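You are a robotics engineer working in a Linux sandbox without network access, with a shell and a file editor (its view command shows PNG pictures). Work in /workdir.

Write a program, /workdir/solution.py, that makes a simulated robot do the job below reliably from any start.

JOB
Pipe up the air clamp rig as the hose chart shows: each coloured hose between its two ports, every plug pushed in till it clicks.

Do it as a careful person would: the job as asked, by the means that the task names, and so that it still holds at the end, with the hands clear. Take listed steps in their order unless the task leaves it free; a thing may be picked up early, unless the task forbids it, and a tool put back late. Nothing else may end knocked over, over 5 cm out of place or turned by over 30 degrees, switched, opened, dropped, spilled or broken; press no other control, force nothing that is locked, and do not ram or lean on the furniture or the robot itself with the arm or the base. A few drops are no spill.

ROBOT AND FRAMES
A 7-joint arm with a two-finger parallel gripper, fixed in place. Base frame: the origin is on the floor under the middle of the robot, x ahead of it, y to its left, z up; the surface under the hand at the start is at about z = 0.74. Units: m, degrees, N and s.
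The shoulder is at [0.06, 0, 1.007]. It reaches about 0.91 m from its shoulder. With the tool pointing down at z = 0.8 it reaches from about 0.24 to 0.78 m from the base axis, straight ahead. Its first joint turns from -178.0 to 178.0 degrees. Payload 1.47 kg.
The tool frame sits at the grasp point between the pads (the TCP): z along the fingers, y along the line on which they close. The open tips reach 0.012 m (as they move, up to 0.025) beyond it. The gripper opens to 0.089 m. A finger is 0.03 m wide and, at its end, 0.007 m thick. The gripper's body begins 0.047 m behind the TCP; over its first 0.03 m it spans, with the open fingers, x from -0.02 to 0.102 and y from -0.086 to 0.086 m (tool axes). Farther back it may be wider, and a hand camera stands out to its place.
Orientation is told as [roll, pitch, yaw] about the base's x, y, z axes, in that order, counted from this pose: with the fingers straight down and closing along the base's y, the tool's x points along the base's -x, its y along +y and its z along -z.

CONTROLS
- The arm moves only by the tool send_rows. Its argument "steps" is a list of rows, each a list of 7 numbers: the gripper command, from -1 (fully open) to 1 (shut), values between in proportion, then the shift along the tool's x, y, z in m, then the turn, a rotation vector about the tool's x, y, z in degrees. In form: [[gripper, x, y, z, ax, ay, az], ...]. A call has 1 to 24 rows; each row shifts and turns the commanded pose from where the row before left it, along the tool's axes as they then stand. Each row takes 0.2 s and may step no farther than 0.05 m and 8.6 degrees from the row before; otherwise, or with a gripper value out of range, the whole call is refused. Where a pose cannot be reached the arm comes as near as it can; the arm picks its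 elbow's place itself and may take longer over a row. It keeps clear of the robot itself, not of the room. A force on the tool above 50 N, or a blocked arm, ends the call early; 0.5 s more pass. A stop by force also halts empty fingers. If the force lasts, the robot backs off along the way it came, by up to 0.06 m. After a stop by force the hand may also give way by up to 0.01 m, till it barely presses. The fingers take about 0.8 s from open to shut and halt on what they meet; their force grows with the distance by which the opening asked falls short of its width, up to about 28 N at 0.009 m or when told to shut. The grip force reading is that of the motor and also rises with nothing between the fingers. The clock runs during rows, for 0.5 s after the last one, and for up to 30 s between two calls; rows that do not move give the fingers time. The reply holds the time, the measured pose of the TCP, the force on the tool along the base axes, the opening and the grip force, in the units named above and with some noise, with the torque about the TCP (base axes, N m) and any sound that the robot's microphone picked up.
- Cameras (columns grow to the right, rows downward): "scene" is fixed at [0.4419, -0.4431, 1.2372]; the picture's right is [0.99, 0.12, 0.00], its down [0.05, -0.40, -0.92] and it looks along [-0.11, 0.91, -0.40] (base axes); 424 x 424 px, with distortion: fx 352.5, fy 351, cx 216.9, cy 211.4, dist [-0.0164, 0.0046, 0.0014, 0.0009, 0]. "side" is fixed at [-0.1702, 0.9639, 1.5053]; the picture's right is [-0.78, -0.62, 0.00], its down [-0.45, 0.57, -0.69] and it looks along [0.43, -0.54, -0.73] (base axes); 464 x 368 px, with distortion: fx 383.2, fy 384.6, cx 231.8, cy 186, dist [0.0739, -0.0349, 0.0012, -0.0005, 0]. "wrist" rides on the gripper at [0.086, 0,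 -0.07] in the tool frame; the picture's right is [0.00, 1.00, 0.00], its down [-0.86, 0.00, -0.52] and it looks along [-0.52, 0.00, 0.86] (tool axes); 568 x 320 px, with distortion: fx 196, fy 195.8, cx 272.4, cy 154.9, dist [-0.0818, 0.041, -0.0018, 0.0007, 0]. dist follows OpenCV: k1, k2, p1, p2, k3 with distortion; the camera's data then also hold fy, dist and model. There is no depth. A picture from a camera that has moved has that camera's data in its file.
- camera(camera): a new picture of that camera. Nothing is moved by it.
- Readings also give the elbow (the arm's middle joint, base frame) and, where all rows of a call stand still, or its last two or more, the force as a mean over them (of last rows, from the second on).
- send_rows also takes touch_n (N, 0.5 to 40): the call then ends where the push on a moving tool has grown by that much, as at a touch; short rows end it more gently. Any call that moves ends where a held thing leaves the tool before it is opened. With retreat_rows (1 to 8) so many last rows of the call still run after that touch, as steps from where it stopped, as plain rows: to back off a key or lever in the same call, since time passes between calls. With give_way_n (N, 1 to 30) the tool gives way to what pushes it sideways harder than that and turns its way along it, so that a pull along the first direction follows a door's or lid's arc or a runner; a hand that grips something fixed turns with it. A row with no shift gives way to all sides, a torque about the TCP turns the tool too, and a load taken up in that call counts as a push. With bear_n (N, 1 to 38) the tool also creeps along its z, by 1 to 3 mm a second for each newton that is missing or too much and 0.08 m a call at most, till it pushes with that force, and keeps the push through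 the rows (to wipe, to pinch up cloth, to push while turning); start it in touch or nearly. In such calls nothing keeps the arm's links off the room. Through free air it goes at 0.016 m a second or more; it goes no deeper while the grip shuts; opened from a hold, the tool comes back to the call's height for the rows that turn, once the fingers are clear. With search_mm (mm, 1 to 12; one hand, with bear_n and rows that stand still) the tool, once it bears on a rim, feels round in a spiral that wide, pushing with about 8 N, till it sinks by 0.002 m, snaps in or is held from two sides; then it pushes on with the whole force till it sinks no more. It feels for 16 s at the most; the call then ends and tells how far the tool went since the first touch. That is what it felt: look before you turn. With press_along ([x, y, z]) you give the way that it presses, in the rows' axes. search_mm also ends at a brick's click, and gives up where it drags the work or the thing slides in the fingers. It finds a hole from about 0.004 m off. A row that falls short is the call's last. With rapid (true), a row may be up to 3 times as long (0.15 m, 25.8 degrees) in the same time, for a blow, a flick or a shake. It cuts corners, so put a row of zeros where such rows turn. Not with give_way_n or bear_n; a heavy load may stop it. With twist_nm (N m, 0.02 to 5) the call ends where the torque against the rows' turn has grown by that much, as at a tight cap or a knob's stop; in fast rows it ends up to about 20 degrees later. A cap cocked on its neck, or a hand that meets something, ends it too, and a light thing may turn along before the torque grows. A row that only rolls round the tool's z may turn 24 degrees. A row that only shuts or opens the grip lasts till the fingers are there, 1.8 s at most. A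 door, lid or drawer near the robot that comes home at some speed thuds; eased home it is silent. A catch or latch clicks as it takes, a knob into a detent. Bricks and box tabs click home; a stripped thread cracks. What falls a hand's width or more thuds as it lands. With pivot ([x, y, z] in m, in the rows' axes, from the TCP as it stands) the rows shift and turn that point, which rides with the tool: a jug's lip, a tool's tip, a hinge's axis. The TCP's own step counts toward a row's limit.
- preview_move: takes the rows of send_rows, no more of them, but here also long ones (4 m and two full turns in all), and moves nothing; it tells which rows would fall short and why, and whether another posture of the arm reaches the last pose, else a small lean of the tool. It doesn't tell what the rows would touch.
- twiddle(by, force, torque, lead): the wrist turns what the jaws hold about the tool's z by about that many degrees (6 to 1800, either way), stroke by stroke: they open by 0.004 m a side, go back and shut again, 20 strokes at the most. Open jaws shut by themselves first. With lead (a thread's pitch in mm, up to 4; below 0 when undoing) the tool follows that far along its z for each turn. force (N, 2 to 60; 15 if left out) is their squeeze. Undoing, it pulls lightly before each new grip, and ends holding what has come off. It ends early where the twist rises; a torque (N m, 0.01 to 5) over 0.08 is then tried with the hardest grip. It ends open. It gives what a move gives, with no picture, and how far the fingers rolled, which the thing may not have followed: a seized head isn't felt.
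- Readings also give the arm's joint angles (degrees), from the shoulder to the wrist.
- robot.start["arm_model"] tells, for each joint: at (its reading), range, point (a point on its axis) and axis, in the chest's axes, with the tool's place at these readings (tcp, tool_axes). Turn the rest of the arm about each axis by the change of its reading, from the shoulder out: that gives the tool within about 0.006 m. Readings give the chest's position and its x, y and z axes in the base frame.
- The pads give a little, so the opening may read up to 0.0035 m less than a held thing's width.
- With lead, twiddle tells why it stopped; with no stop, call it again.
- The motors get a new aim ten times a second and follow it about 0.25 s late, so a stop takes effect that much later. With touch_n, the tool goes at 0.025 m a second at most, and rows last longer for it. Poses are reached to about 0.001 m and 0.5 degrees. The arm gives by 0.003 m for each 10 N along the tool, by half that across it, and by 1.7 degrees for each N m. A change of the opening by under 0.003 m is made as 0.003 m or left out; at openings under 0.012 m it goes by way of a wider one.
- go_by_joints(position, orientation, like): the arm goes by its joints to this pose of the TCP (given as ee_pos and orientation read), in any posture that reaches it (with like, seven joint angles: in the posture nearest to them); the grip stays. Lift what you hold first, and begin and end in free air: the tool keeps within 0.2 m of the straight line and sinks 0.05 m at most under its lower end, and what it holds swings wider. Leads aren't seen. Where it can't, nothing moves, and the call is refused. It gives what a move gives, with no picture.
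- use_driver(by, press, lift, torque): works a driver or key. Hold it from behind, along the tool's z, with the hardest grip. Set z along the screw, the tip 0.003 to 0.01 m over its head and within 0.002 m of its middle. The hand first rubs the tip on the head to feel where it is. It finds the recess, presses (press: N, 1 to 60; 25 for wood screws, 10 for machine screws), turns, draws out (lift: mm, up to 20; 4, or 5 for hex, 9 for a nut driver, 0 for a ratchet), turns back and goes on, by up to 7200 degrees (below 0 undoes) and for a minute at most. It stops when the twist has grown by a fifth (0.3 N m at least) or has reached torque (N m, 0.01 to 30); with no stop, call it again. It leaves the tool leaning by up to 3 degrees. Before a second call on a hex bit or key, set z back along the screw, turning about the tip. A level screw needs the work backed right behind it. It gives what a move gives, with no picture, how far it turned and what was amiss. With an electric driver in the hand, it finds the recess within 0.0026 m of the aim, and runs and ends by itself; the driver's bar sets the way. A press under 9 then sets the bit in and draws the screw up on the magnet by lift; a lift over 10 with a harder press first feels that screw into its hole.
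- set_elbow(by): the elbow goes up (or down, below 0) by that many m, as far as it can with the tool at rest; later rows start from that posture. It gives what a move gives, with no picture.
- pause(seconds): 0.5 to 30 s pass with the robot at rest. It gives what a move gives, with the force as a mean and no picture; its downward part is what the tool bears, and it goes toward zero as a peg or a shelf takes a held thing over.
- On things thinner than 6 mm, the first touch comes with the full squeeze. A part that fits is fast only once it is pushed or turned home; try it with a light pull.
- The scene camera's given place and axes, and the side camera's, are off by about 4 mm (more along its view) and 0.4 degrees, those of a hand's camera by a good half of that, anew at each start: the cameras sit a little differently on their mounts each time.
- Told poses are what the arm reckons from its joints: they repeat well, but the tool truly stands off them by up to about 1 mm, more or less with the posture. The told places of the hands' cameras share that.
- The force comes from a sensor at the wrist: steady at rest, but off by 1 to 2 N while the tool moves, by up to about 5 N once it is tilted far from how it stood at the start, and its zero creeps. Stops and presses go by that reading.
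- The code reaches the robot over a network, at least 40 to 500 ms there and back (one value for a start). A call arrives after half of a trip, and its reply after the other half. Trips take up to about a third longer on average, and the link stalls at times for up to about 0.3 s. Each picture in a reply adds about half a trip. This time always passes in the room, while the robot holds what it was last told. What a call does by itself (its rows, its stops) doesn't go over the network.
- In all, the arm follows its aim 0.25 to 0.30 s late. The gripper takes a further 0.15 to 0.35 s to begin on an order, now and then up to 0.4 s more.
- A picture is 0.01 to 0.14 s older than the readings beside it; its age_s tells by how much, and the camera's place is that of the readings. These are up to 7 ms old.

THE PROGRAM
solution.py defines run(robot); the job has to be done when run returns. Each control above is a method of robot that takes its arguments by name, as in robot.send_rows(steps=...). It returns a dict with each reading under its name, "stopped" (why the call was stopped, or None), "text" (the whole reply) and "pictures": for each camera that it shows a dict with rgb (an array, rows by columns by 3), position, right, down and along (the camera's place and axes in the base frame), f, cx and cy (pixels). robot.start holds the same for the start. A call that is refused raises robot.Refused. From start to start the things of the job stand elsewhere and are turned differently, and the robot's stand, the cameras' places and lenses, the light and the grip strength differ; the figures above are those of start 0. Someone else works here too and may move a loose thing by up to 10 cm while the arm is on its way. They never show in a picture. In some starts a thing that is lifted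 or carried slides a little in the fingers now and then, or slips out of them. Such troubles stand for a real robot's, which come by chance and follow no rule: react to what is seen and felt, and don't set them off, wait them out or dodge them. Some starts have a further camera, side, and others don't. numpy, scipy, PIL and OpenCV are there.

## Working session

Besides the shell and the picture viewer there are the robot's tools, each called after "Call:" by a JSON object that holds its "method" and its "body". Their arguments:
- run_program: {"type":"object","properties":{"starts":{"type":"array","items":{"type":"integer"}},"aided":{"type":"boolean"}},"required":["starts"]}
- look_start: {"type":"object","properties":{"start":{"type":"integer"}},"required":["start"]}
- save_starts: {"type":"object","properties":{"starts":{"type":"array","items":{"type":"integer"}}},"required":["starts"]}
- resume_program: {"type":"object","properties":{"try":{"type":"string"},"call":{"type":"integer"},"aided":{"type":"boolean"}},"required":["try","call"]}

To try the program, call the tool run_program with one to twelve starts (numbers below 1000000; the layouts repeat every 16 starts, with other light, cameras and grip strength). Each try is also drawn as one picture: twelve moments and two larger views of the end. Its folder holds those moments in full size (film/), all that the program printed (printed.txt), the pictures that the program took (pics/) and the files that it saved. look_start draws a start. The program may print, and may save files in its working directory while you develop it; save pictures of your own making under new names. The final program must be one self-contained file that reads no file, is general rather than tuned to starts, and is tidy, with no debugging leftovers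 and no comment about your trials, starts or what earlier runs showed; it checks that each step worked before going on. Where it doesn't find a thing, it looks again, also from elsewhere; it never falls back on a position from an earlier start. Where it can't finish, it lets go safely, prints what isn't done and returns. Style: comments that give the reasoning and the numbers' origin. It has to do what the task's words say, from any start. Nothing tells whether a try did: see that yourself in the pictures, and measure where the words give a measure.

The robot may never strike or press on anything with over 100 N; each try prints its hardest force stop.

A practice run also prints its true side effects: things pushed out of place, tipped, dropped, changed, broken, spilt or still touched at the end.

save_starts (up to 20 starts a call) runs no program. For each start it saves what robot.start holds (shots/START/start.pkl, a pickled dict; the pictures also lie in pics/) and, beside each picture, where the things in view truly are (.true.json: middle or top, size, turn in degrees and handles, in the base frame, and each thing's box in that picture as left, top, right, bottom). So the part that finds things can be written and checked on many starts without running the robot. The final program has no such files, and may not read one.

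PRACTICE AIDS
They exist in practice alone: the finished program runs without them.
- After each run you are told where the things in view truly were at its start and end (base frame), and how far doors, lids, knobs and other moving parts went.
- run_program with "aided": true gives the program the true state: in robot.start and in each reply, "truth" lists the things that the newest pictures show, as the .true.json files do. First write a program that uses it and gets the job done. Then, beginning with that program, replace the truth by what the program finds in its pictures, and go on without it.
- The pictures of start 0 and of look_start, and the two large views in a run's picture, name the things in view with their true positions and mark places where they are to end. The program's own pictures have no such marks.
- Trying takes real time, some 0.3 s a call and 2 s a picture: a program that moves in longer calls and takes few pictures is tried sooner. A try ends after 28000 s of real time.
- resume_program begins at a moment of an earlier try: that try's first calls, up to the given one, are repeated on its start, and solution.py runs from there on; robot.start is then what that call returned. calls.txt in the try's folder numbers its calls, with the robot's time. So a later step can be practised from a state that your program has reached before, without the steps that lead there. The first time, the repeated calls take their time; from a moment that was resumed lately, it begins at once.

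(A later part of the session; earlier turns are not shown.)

Call:
{"method": "run_program", "body": {"starts": [19,21,23,24,28,29], "aided": true}}

```text
start 19: the program ran to its end; ended at 1632 s after 884 calls; force stops 0; side effects: none; picture: runs/019_start19/film.png
truly, at the start (base frame, m): blue air hose middle [0.155, 0.616, 0.744]; blue hose plug middle [0.194, 0.737, 0.747], turned -39.0 degrees; blue hose plug middle [0.266, 0.679, 0.747], turned -39.0 degrees; red air hose middle [0.238, 0.478, 0.744]; red hose plug middle [0.265, 0.602, 0.747], turned -33.0 degrees; red hose plug middle [0.342, 0.552, 0.747], turned -33.0 degrees; yellow air hose middle [0.293, 0.377, 0.744]; yellow hose plug middle [0.377, 0.475, 0.747], turned -61.0 degrees; yellow hose plug middle [0.418, 0.39, 0.747], turned -62.0 degrees; green air hose middle [0.33, 0.232, 0.744]; green hose plug middle [0.423, 0.302, 0.747], turned -76.0 degrees; green hose plug middle [0.46, 0.238, 0.747], turned -69.0 degrees; black air hose middle [0.512, 0.074, 0.744]; black hose plug middle [0.536, 0.199, 0.747], turned -32.0 degrees; black hose plug middle [0.614, 0.15, 0.747], turned -32.0 degrees
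truly, at the end (base frame, m): blue air hose middle [0.25, 0.529, 0.764]; blue hose plug middle [0.29, 0.651, 0.785], turned -45.0 degrees; blue hose plug middle [0.372, 0.57, 0.785], turned -45.0 degrees; red air hose middle [0.243, 0.556, 0.772]; red hose plug middle [0.224, 0.718, 0.785], turned -44.0 degrees; red hose plug middle [0.407, 0.535, 0.785], turned -47.0 degrees; yellow air hose middle [0.456, 0.339, 0.772]; yellow hose plug middle [0.443, 0.499, 0.785], turned -44.0 degrees; yellow hose plug middle [0.616, 0.326, 0.785], turned -46.0 degrees; green air hose middle [0.442, 0.337, 0.764]; green hose plug middle [0.478, 0.464, 0.785], turned -45.0 degrees; green hose plug middle [0.57, 0.372, 0.785], turned -45.0 degrees; black air hose middle [0.537, 0.265, 0.765]; black hose plug middle [0.513, 0.428, 0.785], turned -44.0 degrees; black hose plug middle [0.7, 0.241, 0.785], turned -46.0 degrees; hose chart middle [0.665, 0.58, 0.873], turned -56.0 degrees
[401] Trying again: the hose slipped out.
draw [555] Trying again: the fingers shut to 10.1 mm.
draw [586] Trying again: the fingers shut to 10.1 mm.
draw [615] Trying again: the fingers shut to 10.4 mm.
draw [648] Trying again: the hose has caught on something.
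draw draw draw clicks 10 pokes 11 real 1244

start 21: the program ran to its end; ended at 1704 s after 1224 calls; force stops 0; side effects: none; picture: runs/019_start21/film.png
truly, at the start (base frame, m): blue air hose middle [0.19, 0.561, 0.744]; blue hose plug middle [0.246, 0.674, 0.747], turned -47.0 degrees; blue hose plug middle [0.308, 0.607, 0.747], turned -47.0 degrees; red air hose middle [0.236, 0.386, 0.744]; red hose plug middle [0.306, 0.491, 0.747], turned -55.0 degrees; red hose plug middle [0.36, 0.416, 0.747], turned -54.0 degrees; yellow air hose middle [0.309, 0.407, 0.746]; yellow hose plug middle [0.394, 0.496, 0.747], turned -65.0 degrees; yellow hose plug middle [0.429, 0.434, 0.747], turned -56.0 degrees; green air hose middle [0.374, 0.304, 0.744]; green hose plug middle [0.487, 0.345, 0.747], turned -92.0 degrees; green hose plug middle [0.496, 0.284, 0.747], turned -79.0 degrees; black air hose middle [0.448, 0.113, 0.744]; black hose plug middle [0.521, 0.217, 0.747], turned -56.0 degrees; black hose plug middle [0.572, 0.14, 0.747], turned -56.0 degrees
truly, at the end (base frame, m): blue air hose middle [0.248, 0.53, 0.764]; blue hose plug middle [0.291, 0.651, 0.785], turned -45.0 degrees; blue hose plug middle [0.371, 0.57, 0.785], turned -45.0 degrees; red air hose middle [0.244, 0.556, 0.769]; red hose plug middle [0.223, 0.718, 0.785], turned -45.0 degrees; red hose plug middle [0.407, 0.535, 0.785], turned -46.0 degrees; yellow air hose middle [0.372, 0.393, 0.755]; yellow hose plug middle [0.442, 0.499, 0.785], turned -47.0 degrees; yellow hose plug middle [0.49, 0.428, 0.748], turned -51.0 degrees; green air hose middle [0.442, 0.337, 0.764]; green hose plug middle [0.478, 0.464, 0.785], turned -46.0 degrees;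 green hose plug middle [0.57, 0.372, 0.785], turned -46.0 degrees; black air hose middle [0.536, 0.264, 0.772]; black hose plug middle [0.513, 0.428, 0.785], turned -44.0 degrees; black hose plug middle [0.7, 0.241, 0.785], turned -46.0 degrees; hose chart middle [0.659, 0.593, 0.873], turned -49.0 degrees
draw draw [518] Trying again: something is under the fingers.
draw [664] Trying again: the hose has caught on something.
draw [715] Trying again: something is under the fingers.
draw [772] Trying again: the hose has caught on something.
draw [825] Trying again: the hose has caught on something.
draw [879] Trying again: the hose has caught on something.
draw [935] Trying again: the hose has caught on something.
draw [969] Trying again: the hose has caught on something.
draw [1001] Trying again: the hose has caught on something.
draw [1034] Trying again: the hose has caught on something.
draw [1067] Trying again: the hose has caught on something.
draw [1123] Trying again: the hose has caught on something.
draw [1177] Trying again: the hose has caught on something.
clicks 9 pokes 10 real 1382

start 23: the program ran to its end; ended at 1574 s after 931 calls; force stops 0; side effects: none; picture: runs/019_start23/film.png
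truly, at the start (base frame, m): blue air hose middle [0.073, 0.422, 0.743]; blue hose plug middle [0.114, 0.542, 0.747], turned -40.0 degrees; blue hose plug middle [0.184, 0.483, 0.747], turned -40.0 degrees; red air hose middle [0.155, 0.609, 0.744]; red hose plug middle [0.244, 0.683, 0.747], turned -72.0 degrees; red hose plug middle [0.272, 0.595, 0.747], turned -72.0 degrees; yellow air hose middle [0.241, 0.409, 0.744]; yellow hose plug middle [0.347, 0.479, 0.747], turned -78.0 degrees; yellow hose plug middle [0.366, 0.389, 0.747], turned -78.0 degrees; green air hose middle [0.392, 0.282, 0.744]; green hose plug middle [0.465, 0.393, 0.747], turned -53.0 degrees; green hose plug middle [0.516, 0.303, 0.747], turned -56.0 degrees; black air hose middle [0.378, 0.203, 0.746]; black hose plug middle [0.471, 0.292, 0.748], turned -66.0 degrees; black hose plug middle [0.504, 0.203, 0.747], turned -68.0 degrees
truly, at the end (base frame, m): blue air hose middle [0.25, 0.528, 0.764]; blue hose plug middle [0.291, 0.651, 0.785], turned -45.0 degrees; blue hose plug middle [0.372, 0.57, 0.785], turned -45.0 degrees; red air hose middle [0.249, 0.558, 0.772]; red hose plug middle [0.224, 0.718, 0.785], turned -43.0 degrees; red hose plug middle [0.407, 0.535, 0.785], turned -46.0 degrees; yellow air hose middle [0.456, 0.339, 0.772]; yellow hose plug middle [0.443, 0.499, 0.785], turned -45.0 degrees; yellow hose plug middle [0.616, 0.326, 0.785], turned -46.0 degrees; green air hose middle [0.442, 0.337, 0.764]; green hose plug middle [0.478, 0.464, 0.785], turned -45.0 degrees; green hose plug middle [0.569, 0.372, 0.785], turned -46.0 degrees; black air hose middle [0.57, 0.297, 0.776]; black hose plug middle [0.513, 0.428, 0.786], turned -37.0 degrees; black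 hose plug middle [0.7, 0.241, 0.785], turned -47.0 degrees; hose chart middle [0.682, 0.576, 0.873], turned -40.0 degrees
[475] Trying again: the plug doesn't find the bore.
[507] The black plug is not in VALVE P.
[544] Trying again: no click at VALVE P.
[574] Trying again: something is in the way at VALVE P.
clicks 10 pokes 20 real 1472

start 24: the program ran to its end; ended at 2153 s after 1323 calls; force stops 0; side effects: none; picture: runs/019_start24/film.png
truly, at the start (base frame, m): blue air hose middle [0.06, 0.709, 0.744]; blue hose plug middle [0.167, 0.778, 0.747], turned -78.0 degrees; blue hose plug middle [0.186, 0.688, 0.747], turned -78.0 degrees; red air hose middle [0.138, 0.498, 0.744]; red hose plug middle [0.237, 0.577, 0.747], turned -73.0 degrees; red hose plug middle [0.264, 0.49, 0.747], turned -72.0 degrees; yellow air hose middle [0.364, 0.318, 0.744]; yellow hose plug middle [0.336, 0.441, 0.747], turned -9.0 degrees; yellow hose plug middle [0.427, 0.429, 0.747], turned -9.0 degrees; green air hose middle [0.343, 0.212, 0.746]; green hose plug middle [0.389, 0.33, 0.748], turned -42.0 degrees; green hose plug middle [0.462, 0.262, 0.747], turned -49.0 degrees; black air hose middle [0.564, 0.118, 0.744]; black hose plug middle [0.594, 0.241, 0.747], turned -35.0 degrees; black hose plug middle [0.67, 0.189, 0.747], turned -35.0 degrees
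truly, at the end (base frame, m): blue air hose middle [0.25, 0.528, 0.765]; blue hose plug middle [0.291, 0.651, 0.785], turned -45.0 degrees; blue hose plug middle [0.372, 0.57, 0.785], turned -45.0 degrees; red air hose middle [0.247, 0.552, 0.77]; red hose plug middle [0.224, 0.718, 0.785], turned -43.0 degrees; red hose plug middle [0.407, 0.535, 0.785], turned -47.0 degrees; yellow air hose middle [0.456, 0.339, 0.77]; yellow hose plug middle [0.442, 0.499, 0.785], turned -44.0 degrees; yellow hose plug middle [0.616, 0.326, 0.785], turned -45.0 degrees; green air hose middle [0.441, 0.339, 0.764]; green hose plug middle [0.478, 0.464, 0.785], turned -45.0 degrees; green hose plug middle [0.57, 0.372, 0.785], turned -46.0 degrees; black air hose middle [0.536, 0.264, 0.769]; black hose plug middle [0.513, 0.428, 0.785], turned -43.0 degrees; black hose plug middle [0.7, 0.241, 0.785], turned -47.0 degrees
[182] Trying again: the plug doesn't find the bore.
[211] The black plug is not in REGULATOR OUT.
[262] Trying again: no click at VALVE D.
draw draw [726] Trying again: the hose has caught on something.
draw [757] Trying again: the hose has caught on something.
draw [844] Trying again: the hose has caught on something.
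draw [896] Trying again: the hose has caught on something.
draw [952] Trying again: the hose has caught on something.
draw [984] Trying again: the hose has caught on something.
draw [1036] Trying again: the hose has caught on something.
draw [1068] Trying again: the hose has caught on something.
draw [1102] Trying again: the hose has caught on something.
draw [1154] Trying again: the hose has caught on something.
draw draw [1214] Trying again: the hose has caught on something.
draw clicks 10 pokes 20 real 1685

start 28: the program ran to its end; ended at 1446 s after 852 calls; force stops 0; side effects: none; picture: runs/019_start28/film.png
truly, at the start (base frame, m): blue air hose middle [0.063, 0.495, 0.744]; blue hose plug middle [0.043, 0.62, 0.747], turned -12.0 degrees; blue hose plug middle [0.133, 0.601, 0.747], turned -12.0 degrees; red air hose middle [0.238, 0.297, 0.744]; red hose plug middle [0.242, 0.424, 0.748], turned -23.0 degrees; red hose plug middle [0.314, 0.391, 0.747], turned -17.0 degrees; yellow air hose middle [0.265, 0.457, 0.744]; yellow hose plug middle [0.323, 0.57, 0.747], turned -48.0 degrees; yellow hose plug middle [0.384, 0.501, 0.747], turned -49.0 degrees; green air hose middle [0.417, 0.283, 0.744]; green hose plug middle [0.498, 0.38, 0.747], turned -61.0 degrees; green hose plug middle [0.542, 0.299, 0.747], turned -61.0 degrees; black air hose middle [0.592, 0.172, 0.744]; black hose plug middle [0.674, 0.269, 0.747], turned -62.0 degrees; black hose plug middle [0.718, 0.188, 0.747], turned -62.0 degrees
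truly, at the end (base frame, m): blue air hose middle [0.248, 0.53, 0.765]; blue hose plug middle [0.29, 0.651, 0.785], turned -44.0 degrees; blue hose plug middle [0.372, 0.57, 0.785], turned -46.0 degrees; red air hose middle [0.244, 0.556, 0.769]; red hose plug middle [0.224, 0.718, 0.785], turned -44.0 degrees; red hose plug middle [0.407, 0.535, 0.785], turned -45.0 degrees; yellow air hose middle [0.455, 0.341, 0.767]; yellow hose plug middle [0.443, 0.499, 0.785], turned -43.0 degrees; yellow hose plug middle [0.615, 0.326, 0.785], turned -47.0 degrees; green air hose middle [0.433, 0.348, 0.767]; green hose plug middle [0.478, 0.464, 0.785], turned -46.0 degrees; green hose plug middle [0.569, 0.372, 0.785], turned -46.0 degrees; black air hose middle [0.539, 0.263, 0.768]; black hose plug middle [0.513, 0.428, 0.785], turned -43.0 degrees; black hose plug middle [0.7, 0.241, 0.785], turned -47.0 degrees; hose chart middle [0.521, 0.754, 0.873], turned -44.0 degrees
[476] Trying again: the hose has caught on something.
[519] Trying again: the hose has caught on something.
[563] Trying again: the hose has caught on something.
draw draw draw [772] Trying again: the hose has caught on something.
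clicks 10 pokes 11 real 1251

start 29: the program ran to its end; ended at 1733 s after 1136 calls; force stops 0; side effects: none; picture: runs/019_start29/film.png
truly, at the start (base frame, m): blue air hose middle [-0.011, 0.665, 0.744]; blue hose plug middle [0.095, 0.734, 0.747], turned -78.0 degrees; blue hose plug middle [0.114, 0.645, 0.747], turned -78.0 degrees; red air hose middle [0.15, 0.598, 0.744]; red hose plug middle [0.255, 0.673, 0.747], turned -78.0 degrees; red hose plug middle [0.274, 0.583, 0.747], turned -78.0 degrees; yellow air hose middle [0.303, 0.393, 0.744]; yellow hose plug middle [0.374, 0.498, 0.747], turned -55.0 degrees; yellow hose plug middle [0.426, 0.422, 0.747], turned -55.0 degrees; green air hose middle [0.317, 0.263, 0.745]; green hose plug middle [0.334, 0.389, 0.748], turned -28.0 degrees; green hose plug middle [0.414, 0.345, 0.747], turned -29.0 degrees; black air hose middle [0.523, 0.184, 0.744]; black hose plug middle [0.613, 0.274, 0.747], turned -66.0 degrees; black hose plug middle [0.65, 0.19, 0.747], turned -66.0 degrees
truly, at the end (base frame, m): blue air hose middle [0.25, 0.528, 0.764]; blue hose plug middle [0.29, 0.651, 0.785], turned -45.0 degrees; blue hose plug middle [0.372, 0.57, 0.785], turned -45.0 degrees; red air hose middle [0.246, 0.553, 0.772]; red hose plug middle [0.224, 0.718, 0.785], turned -43.0 degrees; red hose plug middle [0.407, 0.535, 0.785], turned -47.0 degrees; yellow air hose middle [0.457, 0.339, 0.768]; yellow hose plug middle [0.443, 0.499, 0.785], turned -44.0 degrees; yellow hose plug middle [0.616, 0.326, 0.785], turned -45.0 degrees; green air hose middle [0.443, 0.335, 0.765]; green hose plug middle [0.478, 0.463, 0.785], turned -44.0 degrees; green hose plug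 middle [0.57, 0.372, 0.785], turned -45.0 degrees; black air hose middle [0.537, 0.265, 0.766]; black hose plug middle [0.513, 0.428, 0.785], turned -43.0 degrees; black hose plug middle [0.7, 0.241, 0.785], turned -46.0 degrees
[573] Trying again: the plug doesn't find the bore.
[599] The blue plug is not in CLAMP 2.
draw draw [692] Trying again: the hose has caught on something.
draw [782] Trying again: the hose has caught on something.
draw [834] Trying again: the hose has caught on something.
draw [888] Trying again: the hose has caught on something.
draw [918] Trying again: the hose has caught on something.
draw [950] Trying again: the hose has caught on something.
draw [986] Trying again: the hose has caught on something.
draw [1022] Trying again: the hose has caught on something.
draw clicks 10 pokes 19 real 1427
```

```bash
cd /workdir && wc -l src/*.py && cat src/10_head.py src/20_arm.py src/30_view.py
```

```text
  101 src/10_head.py
  138 src/20_arm.py
  144 src/30_view.py
  115 src/40_rig.py
   35 src/45_chart.py
  149 src/50_hoses.py
  152 src/55_hand.py
  263 src/57_scene.py
  402 src/60_job.py
 1499 total
"""Pipes up the air clamp rig as its hose chart shows."""
import collections
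import functools
import itertools

import cv2
import numpy as np
from scipy import ndimage
from scipy.optimize import least_squares
from scipy.signal import find_peaks
from scipy.sparse.csgraph import dijkstra
from scipy.spatial import cKDTree, distance_matrix
from scipy.spatial.transform import Rotation

UP = np.array([0.0, 0.0, 1.0])
BENCH_ABOUT = 0.74

PORT_NAMES = ("CLAMP 1", "CLAMP 2", "VALVE A", "VALVE B", "VALVE C", "VALVE D", "VALVE P",
              "EJECTOR 3", "EJECTOR 4", "REGULATOR OUT")
PORT_ALONG = np.array([-0.310, -0.215, -0.100, -0.050, 0.0, 0.050, 0.100, 0.180, 0.245, 0.365])
PORT_HEIGHT = 0.045
BORE_RADIUS = 0.0031
FULL_GAP = 0.0887
WOOD = np.float32([170, 138, 102])
COLOURS = ("blue", "red", "yellow", "green", "black")

# Boxes round the rig's parts in its own frame, in mm: along, inward and up, each from and to.
RIG_BOXES = 0.001 * np.array(
    [(-125, 125, 10, 60, 20, 80), (-117, 68, 25, 61, 80, 104),  # valve block, its solenoids
     (-322, -203, 10, 56, 20, 76), (-368, -320, 24, 44, 35, 55),  # clamp, its rod
     (168, 257, 10, 56, 20, 76), (257, 303, 24, 44, 35, 55),  # ejector, its rod
     (343, 387, 10, 56, 20, 85), (349, 381, 17, 49, 85, 127),  # regulator, its knob
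     (387, 420, 27, 39, 39, 52)]  # its nipple
    + [(u - 12, u + 12, 6, 75, 0, 20) for u in (-310, -215, -100, 100, 180, 245, 365)]  # feet
    + [(u - 10, u + 10, 0, 10, 35, 55) for u in 1000 * PORT_ALONG])  # collars


class GiveUp(Exception):
    """The job can't be taken any further."""


class Setback(Exception):
    """A step didn't work; the robot lets go, looks again and plans anew."""


def remembered(method):
    """Keeps a method's results with its object, so that both are freed together."""
    @functools.wraps(method)
    def recall(self, *args):
        results = self.__dict__.setdefault("results", {})
        if (method, args) not in results:
            results[method, args] = method(self, *args)
        return results[method, args]
    return recall


def unit(v):
    return v / np.linalg.norm(v, axis=-1, keepdims=True)


def heading(yaw):
    """The level unit vector that points yaw degrees left of the base's x."""
    return np.array([np.cos(np.radians(yaw)), np.sin(np.radians(yaw)), 0.0])


def bearing(v):
    return float(np.degrees(np.arctan2(v[1], v[0])))


def wrap(angle):
    return (angle + 180.0) % 360.0 - 180.0


def ramp(value, zero, one):
    return np.clip((value - zero) / (one - zero), 0.0, 1.0)


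def lattice(box, count):
    """Points throughout a box (from and to on each axis), count to an edge."""
    ticks = [np.linspace(box[k], box[k + 1], count) for k in (0, 2, 4)]
    return np.stack(np.meshgrid(*ticks), -1).reshape(-1, 3)


def finger_reach(gap):
    """How far the tips stand beyond the TCP: 25 mm shut and 12 mm open, on an arc."""
    return 0.025 - 0.013 * (gap / FULL_GAP) ** 2


def hand_boxes(gap):
    """Boxes round the hand in the tool's axes: pad, rib, knuckle and link of each finger as the
    wrist camera shows them, then the body and the wider part behind it."""
    tip, boxes = finger_reach(gap), []
    for wide, inner, outer, top, foot in ((15, 0, 8, 42, 0), (7, 0, 14, 42, 16),
                                          (16, 1, 19, 56, 42), (16, 1, 34, 74, 53)):
        for side in (-0.001, 0.001):
            y = sorted((side * (500 * gap + inner), side * (500 * gap + outer)))
            boxes.append((-0.001 * wide, 0.001 * wide, *y, tip - 0.001 * top, tip - 0.001 * foot))
    return boxes + [(-0.02, 0.102, -0.086, 0.086, -0.077, -0.047),
                    (-0.04, 0.102, -0.086, 0.086, -0.16, -0.077)]


# ---------------------------------------------------------------------------------- the arm

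FINGERS_DOWN = np.diag([-1.0, 1.0, -1.0])


def tool_axes(yaw, roll=0.0, pitch=0.0):
    """The tool's axes (columns) with its camera looking along yaw. It is rolled about that
    heading, then pitched; a pitch below 0 points the fingers ahead."""
    return Rotation.from_euler("ZXY", [yaw, roll, pitch], degrees=True).as_matrix() @ FINGERS_DOWN


class Arm:
    """Moves the tool on straight lines and keeps the newest readings.

    Joint 7 has a dead zone just where the camera looks straight away from the shoulder, which
    is about how the rig has to be faced. So the yaw is counted on without wrapping: a heading
    can be taken up as it is, below the dead zone (winding 0), or 360 degrees less (winding -1).
    """

    def __init__(self, robot):
        self.robot = robot
        self.grip = -1.0
        self.heard = ""
        model = robot.start["arm_model"]
        point, axis = np.array(model["point"]), np.array(model["axis"])
        self.shoulder = np.array(robot.start["chest position"]) + point[1]
        self.upper = np.linalg.norm(point[3] - point[1])
        self.fore = np.linalg.norm(point[4] - point[3])
        self.crank = np.arccos(unit(point[4] - point[3]) @ unit(axis[4]))
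        wrist_to_tcp = np.array(model["tcp"]) - point[5]
        self.hand = wrist_to_tcp @ unit(axis[6])
        self.offset = np.linalg.norm(wrist_to_tcp - self.hand * unit(axis[6]))
        self.take(robot.start)

    def take(self, reply):
        """Keeps the readings of a reply."""
        self.reply = reply
        self.pos = np.array(reply["ee_pos"], float)
        turn = Rotation.from_euler("xyz", reply["orientation"], degrees=True)
        self.axes = turn.as_matrix() @ FINGERS_DOWN
        yaw, self.roll, self.pitch = turn.as_euler("ZXY", degrees=True)
        about = self.azimuth(self.pos) - reply["joint angles"][6] - 180.0
        self.yaw = about + wrap(yaw - about)
        self.gap = reply["finger_gap"]
        self.force = np.array(reply.get("mean force", reply["wrist_force"]), float)
        self.heard += str(reply.get("heard", ""))
        return reply

    @property
    def clicked(self):
        return "snap" in self.heard or "click" in self.heard

    def azimuth(self, pos):
        return bearing(pos - self.shoulder)

    @property
    def winding(self):
        return 0 if self.yaw > self.azimuth(self.pos) - 180.0 else -1

    def easy_yaw(self, pos, yaw):
        """The nearest yaw that keeps joint 7 within 172 degrees with the elbow upright."""
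        return float(np.clip(yaw, self.azimuth(pos) - 352.0, self.azimuth(pos) - 8.0))

    def swing(self, pos, yaw, roll=0.0, pitch=0.0):
        """How far (degrees) the elbow must swing out of upright for a pose; inf if out of reach.

        Each angle of joint 7 puts the wrist at one place. The forearm's axis then has to lie in
        the plane of the wrist's offset and the tool's z, and only the swing can bring it there.
        """
        axes = tool_axes(yaw, roll, pitch)
        free = self.azimuth(pos) - yaw - 180.0
        joint7 = np.radians(np.clip(free + np.arange(-60.0, 61.0, 2.0), -172.0, 172.0))
        if abs(free) > 232.0:
            return np.inf
        out = np.outer(np.cos(joint7), axes[:, 0]) - np.outer(np.sin(joint7), axes[:, 1])
        line = pos - self.hand * axes[:, 2] - self.offset * out - self.shoulder
        length = np.linalg.norm(line, axis=1)
        cos_bend = (self.fore ** 2 + length ** 2 - self.upper ** 2) / (2 * self.fore * length)
        cone = np.arccos(np.clip(cos_bend, -1, 1)) + self.crank
        line = unit(line)
        normal = np.cross(axes[:, 2], out)
        level = unit(np.cross(line, UP))
        sag = np.cross(line, level)
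        a, b = np.sum(normal * level, 1), np.sum(normal * sag, 1)
        sine = -np.sum(normal * line, 1) / np.tan(cone) / np.hypot(a, b) * np.sign(a)
        swing = np.degrees(np.abs(np.arcsin(np.clip(sine, -1, 1)) - np.arctan(b / a)))
        # 6 mm short of the stretched arm, where it would lose its say over the reach.
        fits = (length < self.upper + self.fore - 0.006) & (np.abs(sine) < 1)
        return float(swing[fits].min()) if fits.any() else np.inf

    def send(self, rows, **options):
        """Sends rows of (shift, turn) with the present grip, 24 a call; True if none stopped."""
        steps = [[float(self.grip)] + [float(x) for x in row] for row in rows]
        for first in range(0, len(steps), 24):
            if self.take(self.robot.send_rows(steps=steps[first:first + 24], **options))["stopped"]:
                return False
        return True

    def move(self, pos, yaw=None, roll=0.0, pitch=0.0, step=0.04, rest=1, **options):
        """Goes straight to a pose, step metres a row at most; True if it got there."""
        start = np.r_[self.pos, self.yaw, self.roll, self.pitch]
        goal = np.r_[pos, self.yaw if yaw is None else yaw, roll, pitch]
        way = goal - start
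        count = int(max(np.linalg.norm(way[:3]) / step, np.abs(way[3:]).sum() / 8.0)) + 1
        rows, axes = [], self.axes
        for k in range(1, count + 1):
            after = tool_axes(*(start + way * k / count)[3:])
            turn = Rotation.from_matrix(axes.T @ after).as_rotvec(degrees=True)
            rows.append(np.r_[axes.T @ way[:3] / count, turn])
            axes = after
        went = self.send(rows + [np.zeros(6)] * rest, **options)
        return went and np.linalg.norm(self.pos - pos) < 0.004 and abs(self.yaw - goal[3]) < 3.0

    def shift(self, by, **options):
        """Moves by a vector in the base frame and keeps the orientation."""
        return self.move(self.pos + by, self.yaw, self.roll, self.pitch, **options)

    def nudge(self, by):
        """Moves the motors' aim, which under a load isn't where the tool is, and lets it settle."""
        count = int(np.linalg.norm(by) / 0.004) + 1
        return self.send([np.r_[by @ self.axes / count, 0, 0, 0]] * count + [np.zeros(6)] * 2)

    def set_gap(self, gap):
        self.grip = float(np.clip(1.0 - 2.0 * gap / FULL_GAP, -1.0, 1.0))
        self.send([np.zeros(6)])

    def straighten(self, yaw):
        """Turns the hand, in free air, upright and to that yaw, with the elbow upright too. Rows
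        keep whatever swing the elbow has, and a large one runs joint 1 into its stop."""
        azimuth, yaw = self.azimuth(self.pos), self.easy_yaw(self.pos, yaw)
        like = [azimuth, 20.0, 0.0, 100.0, 0.0, 65.0, azimuth - yaw - 180.0]
        try:
            self.take(self.robot.go_by_joints(position=self.pos.tolist(), like=like,
                                              orientation=[0.0, 0.0, float(wrap(yaw))]))
        except self.robot.Refused:
            self.move(self.pos, yaw)


# ------------------------------------------------------------------------------- the camera

class View:
    """A picture of the wrist camera with its projection. mount corrects the told place (m) and
    axes (rad) of the camera, both in the camera's own axes."""

    def __init__(self, picture, arm, mount):
        self.rgb = np.ascontiguousarray(picture["rgb"])
        self.told_pos = np.array(picture["position"], float)
        left, _, right = np.linalg.svd(np.array([picture[k] for k in ("right", "down", "along")]))
        self.told_axes = left @ right
        self.focal = np.array([picture["f"], picture.get("fy", picture["f"])])
        self.centre = np.array([picture["cx"], picture["cy"]])
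        self.dist = np.array(picture.get("dist", np.zeros(5)), float)
        self.tool_pos, self.tool_axes, self.gap = arm.pos, arm.axes, arm.gap
        self.remount(mount)

    def remount(self, mount):
        self.pos = self.told_pos + mount[:3] @ self.told_axes
        self.axes = Rotation.from_rotvec(mount[3:]).as_matrix() @ self.told_axes

    def distort(self, x, y):
        k1, k2, p1, p2, k3 = self.dist
        r2 = np.minimum(x * x + y * y, 4.0)
        gain = 1 + r2 * (k1 + r2 * (k2 + r2 * k3))
        return np.stack([x * gain + 2 * p1 * x * y + p2 * (r2 + 2 * x * x),
                         y * gain + p1 * (r2 + 2 * y * y) + 2 * p2 * x * y], -1)

    def depth(self, points):
        return (points - self.pos) @ self.axes[2]

    def project(self, points):
        q = (points - self.pos) @ self.axes.T
        z = np.maximum(q[..., 2], 1e-3)
        return self.distort(q[..., 0] / z, q[..., 1] / z) * self.focal + self.centre

    def ray(self, pixels):
        seen = (np.asarray(pixels, float) - self.centre) / self.focal
        xy = seen.copy()
        for _ in range(12):
            xy += 0.8 * (seen - self.distort(xy[..., 0], xy[..., 1]))
        return unit(np.concatenate([xy, np.ones_like(xy[..., :1])], -1) @ self.axes)

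    def on_plane(self, pixels, point, normal=UP):
        rays = self.ray(pixels)
        return self.pos + rays * (((point - self.pos) @ normal) / (rays @ normal))[..., None]

    def sample(self, image, points, outside=0.0):
        """The image's values where points (any shape by 3) are seen."""
        pixels = self.project(points).astype(np.float32).reshape(-1, 2)
        # remap takes maps of under 32767 rows and columns.
        padded = np.resize(pixels, (-(-len(pixels) // 1024), 1024, 2))
        values = cv2.remap(image, padded, None, cv2.INTER_LINEAR, borderValue=(outside,) * 4)
        values = values.reshape((-1,) + image.shape[2:])[:len(pixels)]
        return values.reshape(points.shape[:-1] + image.shape[2:])

    def sample_few(self, image, points, outside=-20.0):
        """The same without remap's steps of 1/32 pixel, which would upset a fit."""
        return ndimage.map_coordinates(image, self.project(points).T[::-1], float, 1, cval=outside)

    def balanced(self):
        """The picture as floats, scaled so that the bench's wood has its usual colour."""
        rgb = self.rgb.astype(np.float32) + 1.0
        warmth = np.log(rgb[..., 0] / rgb[..., 2])
        wood = (warmth > 0.25) & (warmth < 0.9) & (rgb[..., 1] > 50)
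        if wood.mean() < 0.03:
            return rgb
        return rgb * (WOOD / np.median(rgb[wood], axis=0))

    def paint(self, corners):
        """Where the picture is covered by convex solids, each given by its corners."""
        cover = np.zeros(self.rgb.shape[:2], np.uint8)
        for points in corners:
            points = points[self.depth(points) > 0.01]
            if len(points) > 2:
                outline = cv2.convexHull(np.round(self.project(points)).astype(np.int32))
                cv2.fillConvexPoly(cover, outline, 1)
        return cv2.dilate(cover, np.ones((5, 5), np.uint8)) > 0

    def behind_hand(self):
        boxes = hand_boxes(self.gap)[:-2]
        cover = self.paint([self.tool_pos + lattice(box, 3) @ self.tool_axes.T for box in boxes])
        # The outer links and the body fill the picture's foot, from 26 degrees below its axis.
        cover[int(self.centre[1] + 0.48 * self.focal[1]):] = True
        return cover

    def shares(self):
        return colour_shares(self.balanced)

    @remembered
    def outline(self, colour):
        """Each pixel's distance from the edge of that colour, in pixels; above 0 inside it."""
        inside = cv2.resize(self.shares[colour], None, fx=3, fy=3) > 0.5
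        within, without = (cv2.distanceTransform(side.astype(np.uint8), cv2.DIST_L2, 5)
                           for side in (inside, ~inside))
        return np.clip(within - without - inside + 0.5, -60, 60)[1::3, 1::3] / 3

    @remembered
    def unclear(self, colour, rig):
        """1 where that colour could be hidden: by the hand or by another hose. Black can only be
        told in front of the wood, as the rig, the chart and the room have black of their own."""
        others = np.max([share for name, share in self.shares.items() if name != colour], 0)
        hidden = (others > 0.5) & (self.shares[colour] < 0.5)
        hidden = cv2.dilate(hidden.astype(np.uint8), np.ones((3, 3), np.uint8)) > 0
        if colour == "black":
            wood = (blueness(cv2.blur(self.balanced, (3, 3))) < -0.15).astype(np.uint8)
            hidden |= cv2.morphologyEx(wood, cv2.MORPH_CLOSE, np.ones((31, 31), np.uint8)) == 0
            hidden |= self.paint(rig.solids())
        return (hidden | self.behind_hand).astype(np.float32)


def blueness(rgb):
    return (rgb[..., 2] - rgb[..., 0]) / (rgb[..., 2] + rgb[..., 0] + 20.0)


def colour_shares(rgb):
    """For each colour, how much of each pixel it fills (0 to 1), from a balanced picture.

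    Each measure is 0.5 about midway between the wood, lit or shaded, and the hose. Brass counts
    as yellow. Black is told from shadow by being grey where shaded wood stays brown."""
    red, green, blue = np.moveaxis(cv2.GaussianBlur(rgb, (0, 0), 0.5), -1, 0)
    total = red + green + blue + 20.0
    shares = {
        "blue": ramp((blue - np.maximum(red, green)) / total, -0.02, 0.14),
        "red": ramp((red - green - np.abs(green - blue)) / total, 0.06, 0.26),
        "green": ramp((green - np.maximum(red, blue)) / total, -0.02, 0.14),
        "yellow": np.minimum(ramp((green - blue) / total, 0.13, 0.25),
                             ramp((red - green) / total, -0.06, 0.0)),
    }
    around = cv2.morphologyEx(total, cv2.MORPH_CLOSE, np.ones((35, 35), np.uint8))
    dark = ramp(1.0 - total / cv2.blur(around, (15, 15)), 0.1, 0.4)
    grey = ramp((red - blue) / total, 0.15, 0.07)
    plain = ramp((np.max(rgb, -1) - np.min(rgb, -1)) / total, 0.2, 0.12)
    # Where blue or green blurs into the wood, the mixture is grey as well.
    fringe = cv2.dilate(np.maximum(shares["blue"], shares["green"]), np.ones((5, 5), np.uint8))
    black = np.min([dark, grey, plain, ramp(fringe, 0.7, 0.4)], 0)
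    # A highlight runs along the tube and would split it in two.
    shares["black"] = cv2.morphologyEx(black, cv2.MORPH_CLOSE, np.ones((5, 5), np.uint8))
    return shares
```

```bash
cd /workdir && cat src/57_scene.py
```

```text
# ------------------------------------------------------------------------------- the planning

CROWDED = 4.0  # mm of hose in the hand's way; a tube across one finger's tip makes 12


def hindrance(crowding):
    return crowding + 30.0 * (crowding >= CROWDED)


class Scene:
    """What a round of pictures shows, and which holds are to be had in it."""

    def __init__(self, views, rig, arm, chart, filled):
        self.views, self.rig, self.arm = views, rig, arm
        self.clouds = carve(views, rig)
        self.lines = {colour: centre_line(cloud) for colour, cloud in self.clouds.items()}
        homes = rig.ports - NUT_FRONT * rig.inward
        self.solid = np.vstack([rig.skin()] + [
            homes[port] + lattice((-0.0075, 0.0075, -0.016, 0.016, -0.006, 0.006), 6) @ rig.axes
            for port in filled])
        self.ports, self.free, self.ends, self.loose = {}, {}, {}, {}
        for colour in COLOURS:
            self.ports[colour] = [port for port in chart if chart[port] == colour]
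            free = self.free[colour] = [port for port in self.ports[colour] if port not in filled]
            self.ends[colour] = [homes[port] for port in self.ports[colour] if port in filled]
            plugs = find_plugs(colour, self.clouds[colour], views, rig) if free else []
            self.loose[colour] = [self.unwound(plug) for plug in plugs if all(
                np.linalg.norm(plug.pos - homes[port]) > 0.018 for port in filled)][:len(free)]
        self.lacks = [name for name in COLOURS if len(self.loose[name]) < len(self.free[name])]

    def side(self, colour):
        """1 if a hose has yet to reach the right one of its ports, -1 the left one, 0 both."""
        return sum(1 if port == max(self.ports[colour]) else -1 for port in self.free[colour])

    def unwound(self, plug):
        """Counts a plug's yaw so that turning it to face the rig bends its hose into a plain U."""
        usual = self.rig.yaw - 90.0 * self.side(plug.colour)
        plug.yaw = usual + wrap(plug.yaw - usual)
        return plug

    def known(self, colour):
        return [plug.pos for plug in self.loose[colour]] + self.ends[colour]

    def last_seen(self, colour):
        """A stand-in for a plug that doesn't show, or None: the far end of its hose's line."""
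        line = self.lines[colour]
        if len(line) < 10:
            return None
        # Gaps of up to 40 mm, as under another hose, are bridged, though at three times their width.
        steps = distance_matrix(line, line)
        steps = np.where(steps < 0.01, steps, 3.0 * steps) * (steps < 0.04)
        start = np.linalg.norm(line - (self.known(colour) + [line.mean(0)])[0], axis=1).argmin()
        along = np.nan_to_num(dijkstra(steps, indices=start), posinf=0.0)
        end, before = line[along.argmax()], line[np.abs(along - along.max() + 0.04).argmin()]
        return self.unwound(Plug(colour, end, bearing(end - before)))

    @remembered
    def others(self, colour):
        """The centre lines and loose plugs of all hoses but that one."""
        return np.vstack([points for name in COLOURS if name != colour for points in
                          [self.lines[name]] + [plug.bulk() for plug in self.loose[name]]])

    def crowding(self, grasp, hoses):
        """How many mm of hose are in a grasp's way; inf if something rigid is."""
        if np.any(grasp.distances(self.solid) < 0.002):
            return np.inf
        return 4.0 * ramp(grasp.distances(hoses) - TUBE_RADIUS, 0.001, -0.0015).sum()

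    def covering(self, plug, hoses):
        """How many mm of hose lie over a plug's nose, where they would be lifted with it."""
        box = (-TIP - 0.002, 0.0, -0.007, 0.007, -1.0, -0.003)
        axes = tool_axes(plug.yaw, 0, -plug.rise)
        return 4.0 * np.sum(box_distances(hoses, plug.pos, axes, [box]) < 0)

    def swing(self, grasp, winding):
        """The elbow's swing for a grasp and for the way down to it."""
        return max(self.arm.swing(pos, grasp.yaw + 360.0 * winding, grasp.roll, grasp.pitch)
                   for pos in (grasp.pos, grasp.pos - 0.06 * grasp.down))

    @remembered
    def port_swing(self, port, winding, roll):
        yaw = self.rig.yaw + 360.0 * winding
        pos = self.rig.ports[port] - 0.012 * self.rig.inward - 0.019 * tool_axes(yaw, roll)[:, 2]
        return self.arm.swing(pos, yaw, roll)

    def effort(self, swing, winding):
        return (swing / 15.0) ** 2 + 0.5 * (winding != self.arm.winding) if swing < 58.0 else np.inf

    def route(self, grasp, port):
        """The cost, winding and roll of the easiest way for the arm from a grasp to a port. The
        winding can't change with a hose in the hand. A roll about the plug's axis leans the
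        wrist towards the shoulder, which brings far ports within reach."""
        routes = []
        for winding in (0, -1):
            pick = self.swing(grasp, winding) if grasp else 0.0
            routes += [(self.effort(max(pick, self.port_swing(port, winding, roll)), winding)
                        + abs(roll) / 15.0, winding, roll) for roll in (0.0, 15.0, -15.0)]
        return min(routes)

    @remembered
    def plug_grasps(self, plug):
        """The ways to take a plug by its sleeve, the cheapest first: each with its cost, how many
        mm of hose it would take along on top of the plug, and the grasp."""
        own = self.lines[plug.colour]
        hoses = np.vstack([self.others(plug.colour),
                           own[np.linalg.norm(own - plug.pos, axis=1) > 0.04]])
        covering, ways = self.covering(plug, hoses), []
        # The pads are 30 mm wide: 4.5 mm behind the sleeve's middle, they hold all of it and
        # stay 6 mm short of the collar when it is home.
        for (back, ahead), slack, roll, lean in itertools.product(
                ((0.0045, 0.0), (0.01, 0.0), (0.0045, 0.01), (0.0045, 0.025)),
                (0.006, 0.003, 0.012), (0.0, 8.0, -8.0), (0.0, 5.0, 10.0)):
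            pitch = float(np.clip(-plug.rise * (abs(plug.rise) > 4.0), -25.0, 0.0)) - lean
            grasp = Grasp(self.rig, plug.pos - back * plug.axis, SLEEVE_RADIUS, plug.yaw, slack,
                          roll, pitch, ahead)
            if grasp.bite > 0.0025 and -28.0 < plug.rise + pitch < 10.0:
                cost = 200 * (back - 0.0045 + ahead + abs(slack - 0.006)) + abs(roll) / 3 + lean / 4
                ways.append((cost + hindrance(self.crowding(grasp, hoses)),
                             covering + 4.0 * grasp.enclosed(hoses), grasp))
        return sorted((way for way in ways if np.isfinite(way[0])), key=lambda way: way[0])

    def plug_grasp(self, plug, port):
        """The cost of the best grasp of a plug that is meant for a port, the grasp, its route."""
        best = (np.inf, None, None)
        for cost, taken_along, grasp in self.plug_grasps(plug):
            cost += hindrance(taken_along)
            if cost < best[0]:
                route = self.route(grasp, port)
                best = min(best, (cost + route[0], grasp, route), key=lambda way: way[0])
        return best

    def buried(self, colour):
        """How many other loose plugs a hose would hang over or fence in, once between its ports.
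        It hangs in about half an ellipse, 0.19 m deep; the fingers need 0.03 m more."""
        left, right = PORT_ALONG[self.ports[colour]]
        places = [self.rig.local(plug.pos) for name, plugs in self.loose.items() if name != colour
                  for plug in plugs]
        return sum(((along - (left + right) / 2) / ((right - left) / 2 + 0.03)) ** 2
                   + (inward / 0.22) ** 2 < 1.0 for along, inward, _ in places)

    def port_for(self, plug):
        """Which of its hose's free ports a plug is for: left to left, so that no loop forms."""
        mates = [other for other in self.loose[plug.colour] if other is not plug]
        rest = mates[0].pos if mates else self.lines[plug.colour].mean(0)
        right = np.cross(plug.axis + sum(mate.axis for mate in mates), UP)
        return self.free[plug.colour][0 if (rest - plug.pos) @ right > 0 else -1]

    @remembered
    def tube_grasps(self, colour):
        """Free grasps on a hose's tube, 12 mm apart, each facing more or less towards the rig."""
        line, cloud, grasps = self.lines[colour], self.clouds[colour], []
        taken = np.zeros(len(line), bool)
        for k, point in enumerate(line):
            if taken[k] or any(np.linalg.norm(point - pos) < 0.031 for pos in self.known(colour)):
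                continue
            away = np.linalg.norm(line - point, axis=1)
            taken |= away < 0.012
            piece = (line[away < 0.02] - line[away < 0.02].mean(0))[:, :2]
            spread, directions = np.linalg.eigh(piece.T @ piece)
            if len(piece) < 6 or spread[1] < 12 * spread[0]:
                continue
            yaw = self.rig.yaw + (bearing(directions[:, 1]) - self.rig.yaw + 90.0) % 180.0 - 90.0
            # The cloud is too tall, so the tube is taken to lie at its foot.
            foot = np.percentile(cloud[np.linalg.norm(cloud - point, axis=1) < 0.02, 2], 10)
            grasp = Grasp(self.rig, np.r_[point[:2], max(foot, self.rig.bench + TUBE_RADIUS)],
                          TUBE_RADIUS, yaw, 0.006)
            if self.crowding(grasp, np.vstack([self.others(colour), line[away > 0.03]])) < CROWDED:
                grasps.append(grasp)
        return grasps

    def drawing(self, colour, grasp, shift, turn):
        """The cost of drawing a hose along by a shift and a turn, and the winding for it."""
        end = Grasp(self.rig, grasp.centre + shift, grasp.width / 2, grasp.yaw + turn, 0.0,
                    grasp.roll, grasp.pitch)
        cost, winding = min(
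            (self.effort(max(self.swing(grasp, winding), self.swing(end, winding)), winding),
             winding) for winding in (0, -1))
        return cost / 2 + 0.1 * self.crowding(end, self.others(colour)), winding

    def prospect(self, plug, port):
        """What it would cost to take a plug to its port if it were laid there."""
        # It won't land just there, so the fingers get 12 mm a side to spare.
        grasp = Grasp(self.rig, plug.pos, SLEEVE_RADIUS, plug.yaw, 0.012)
        hoses = self.others(plug.colour)
        crowding = self.crowding(grasp, hoses) + self.covering(plug, hoses)
        # Without a route, it would have to be drawn once more.
        return (min(self.route(grasp, port)[0], 20.0) + min(0.3 * crowding, 25.0)
                + 20.0 * ramp(self.rig.distance(plug.pos + TIP * plug.axis), 0.015, 0.0))

    def strain(self, colour, hold, tail, end):
        """The cost of leaving a hose held at one place, with tail metres of it running on to its
        plug at another. It is springy: drawn out far from a seated end, its U opens and throws
        the plug off the bench."""
        depth = -self.rig.local(np.array([hold, end]))[:, 1]
        if not self.ends[colour]:
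            return 200.0 * np.maximum(depth - [0.28, 0.22], 0.0).sum()
        taut = np.linalg.norm(hold - self.ends[colour][0]) - 0.75 * (HOSE_LENGTH - tail)
        return 400.0 * np.maximum(np.r_[depth - [0.23, 0.17], taut], 0.0).sum()

    def shifts(self, plug):
        """Ways to draw a plug that can't go to its port to where it can, by its sleeve or its
        tube: each with its cost, grasp, shift, turn and winding."""
        rig, colour, port = self.rig, plug.colour, self.port_for(plug)
        holds = [(2.0, grasp) for grasp in self.tube_grasps(colour)]
        if plug in self.loose[colour]:
            # A hose that is taken along springs back when the fingers open.
            holds += [(cost + min(taken_along, 6.0), grasp)
                      for cost, taken_along, grasp in self.plug_grasps(plug)
                      if cost < 25.0 and np.isfinite(self.drawing(colour, grasp, 0.0, 0.0)[0])][:1]
        # Facing straight away from the shoulder, a plug can be taken in either winding. It is
        # turned 10 degrees past that, as its hose turns it back a little.
        facing = self.arm.azimuth(plug.pos) - plug.yaw
        facing = float(np.clip(facing + 10.0 * np.sign(facing), -70.0, 70.0))
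        for cost, grasp in holds:
            lever = (plug.pos - grasp.centre) * [1, 1, 0]
            tail = np.linalg.norm(lever)
            # Held near the plug, the hose steers it. From farther back on its leg it can tow
            # or shove it, and from elsewhere at best stir it. Its spring takes some of that back.
            if tail > 0.15 or lever @ plug.axis < 0.8 * tail:
                ways, turns, follows, cost = (0, 50, -50), (0.0,), 0.4, cost + 25.0
            elif tail > 0.06:
                ways, turns, follows = (0, 25, -25, 180, 160, -160), (0.0,), 0.8
            else:
                ways, turns, follows = range(-150, 181, 30), (0.0, facing), 0.8
            for way, far, turn in itertools.product(ways, (0.04, 0.06, 0.09), turns):
                shift = -far * heading(bearing(lever) + way)
                effort, winding = self.drawing(colour, grasp, shift, turn)
                if np.isfinite(effort):
                    pos = grasp.centre + follows * shift + tail * heading(bearing(lever) + turn)
                    pos[2] = rig.bench + SLEEVE_RADIUS
                    then = (self.prospect(Plug(colour, pos, plug.yaw + turn), port)
                            + self.strain(colour, grasp.centre + shift, tail, pos))
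                    yield (cost + effort + then + 40.0 * tail + 10.0 * far + abs(way) / 60.0,
                           grasp, shift, turn, winding)

    def fetches(self, end):
        """Ways to bring back a hose that runs off the bench's front edge: its tube is lifted
        there and swung in towards its free port, so that the tail comes round in a U."""
        rig = self.rig
        side = self.side(end.colour) or np.sign(PORT_ALONG[self.port_for(end)]
                                                - rig.local(end.pos)[0])
        shift = 0.1 * rig.inward + 0.1 * side * rig.along + 0.06 * UP
        for grasp in self.tube_grasps(end.colour):
            turn = float(np.clip(wrap(rig.yaw - 60.0 * side - end.yaw), -130.0, 130.0))
            effort, winding = self.drawing(end.colour, grasp, shift, turn)
            away = np.linalg.norm(grasp.centre - end.pos)
            yield effort + 200.0 * abs(away - 0.04), grasp, shift, turn, winding

    def headroom(self, colour, start, goal, yaws):
        """The least height of the TCP at which the hand and a held plug pass over everything
        from start to goal, by 8 mm."""
        points = np.vstack([self.solid, self.others(colour) + TUBE_RADIUS * UP])
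        boxes = np.array(hand_boxes(0.03) + [(-0.037, 0.03, -0.008, 0.008, 0.0, 0.027)])
        height = self.rig.bench
        for share in np.linspace(0, 1, int(np.linalg.norm(goal - start) / 0.015) + 2):
            pos, yaw = start + share * (goal - start), yaws[0] + share * (yaws[1] - yaws[0])
            near = points_near(points, pos, 0.14)
            local = ((near - pos) @ tool_axes(yaw))[:, None, :2]
            under = np.all((local > boxes[:, 0:4:2] - 0.006) & (local < boxes[:, 1:4:2] + 0.006), -1)
            height = np.max((near[:, 2:] + boxes[:, 5] + 0.008)[under], initial=height)
        return height
```

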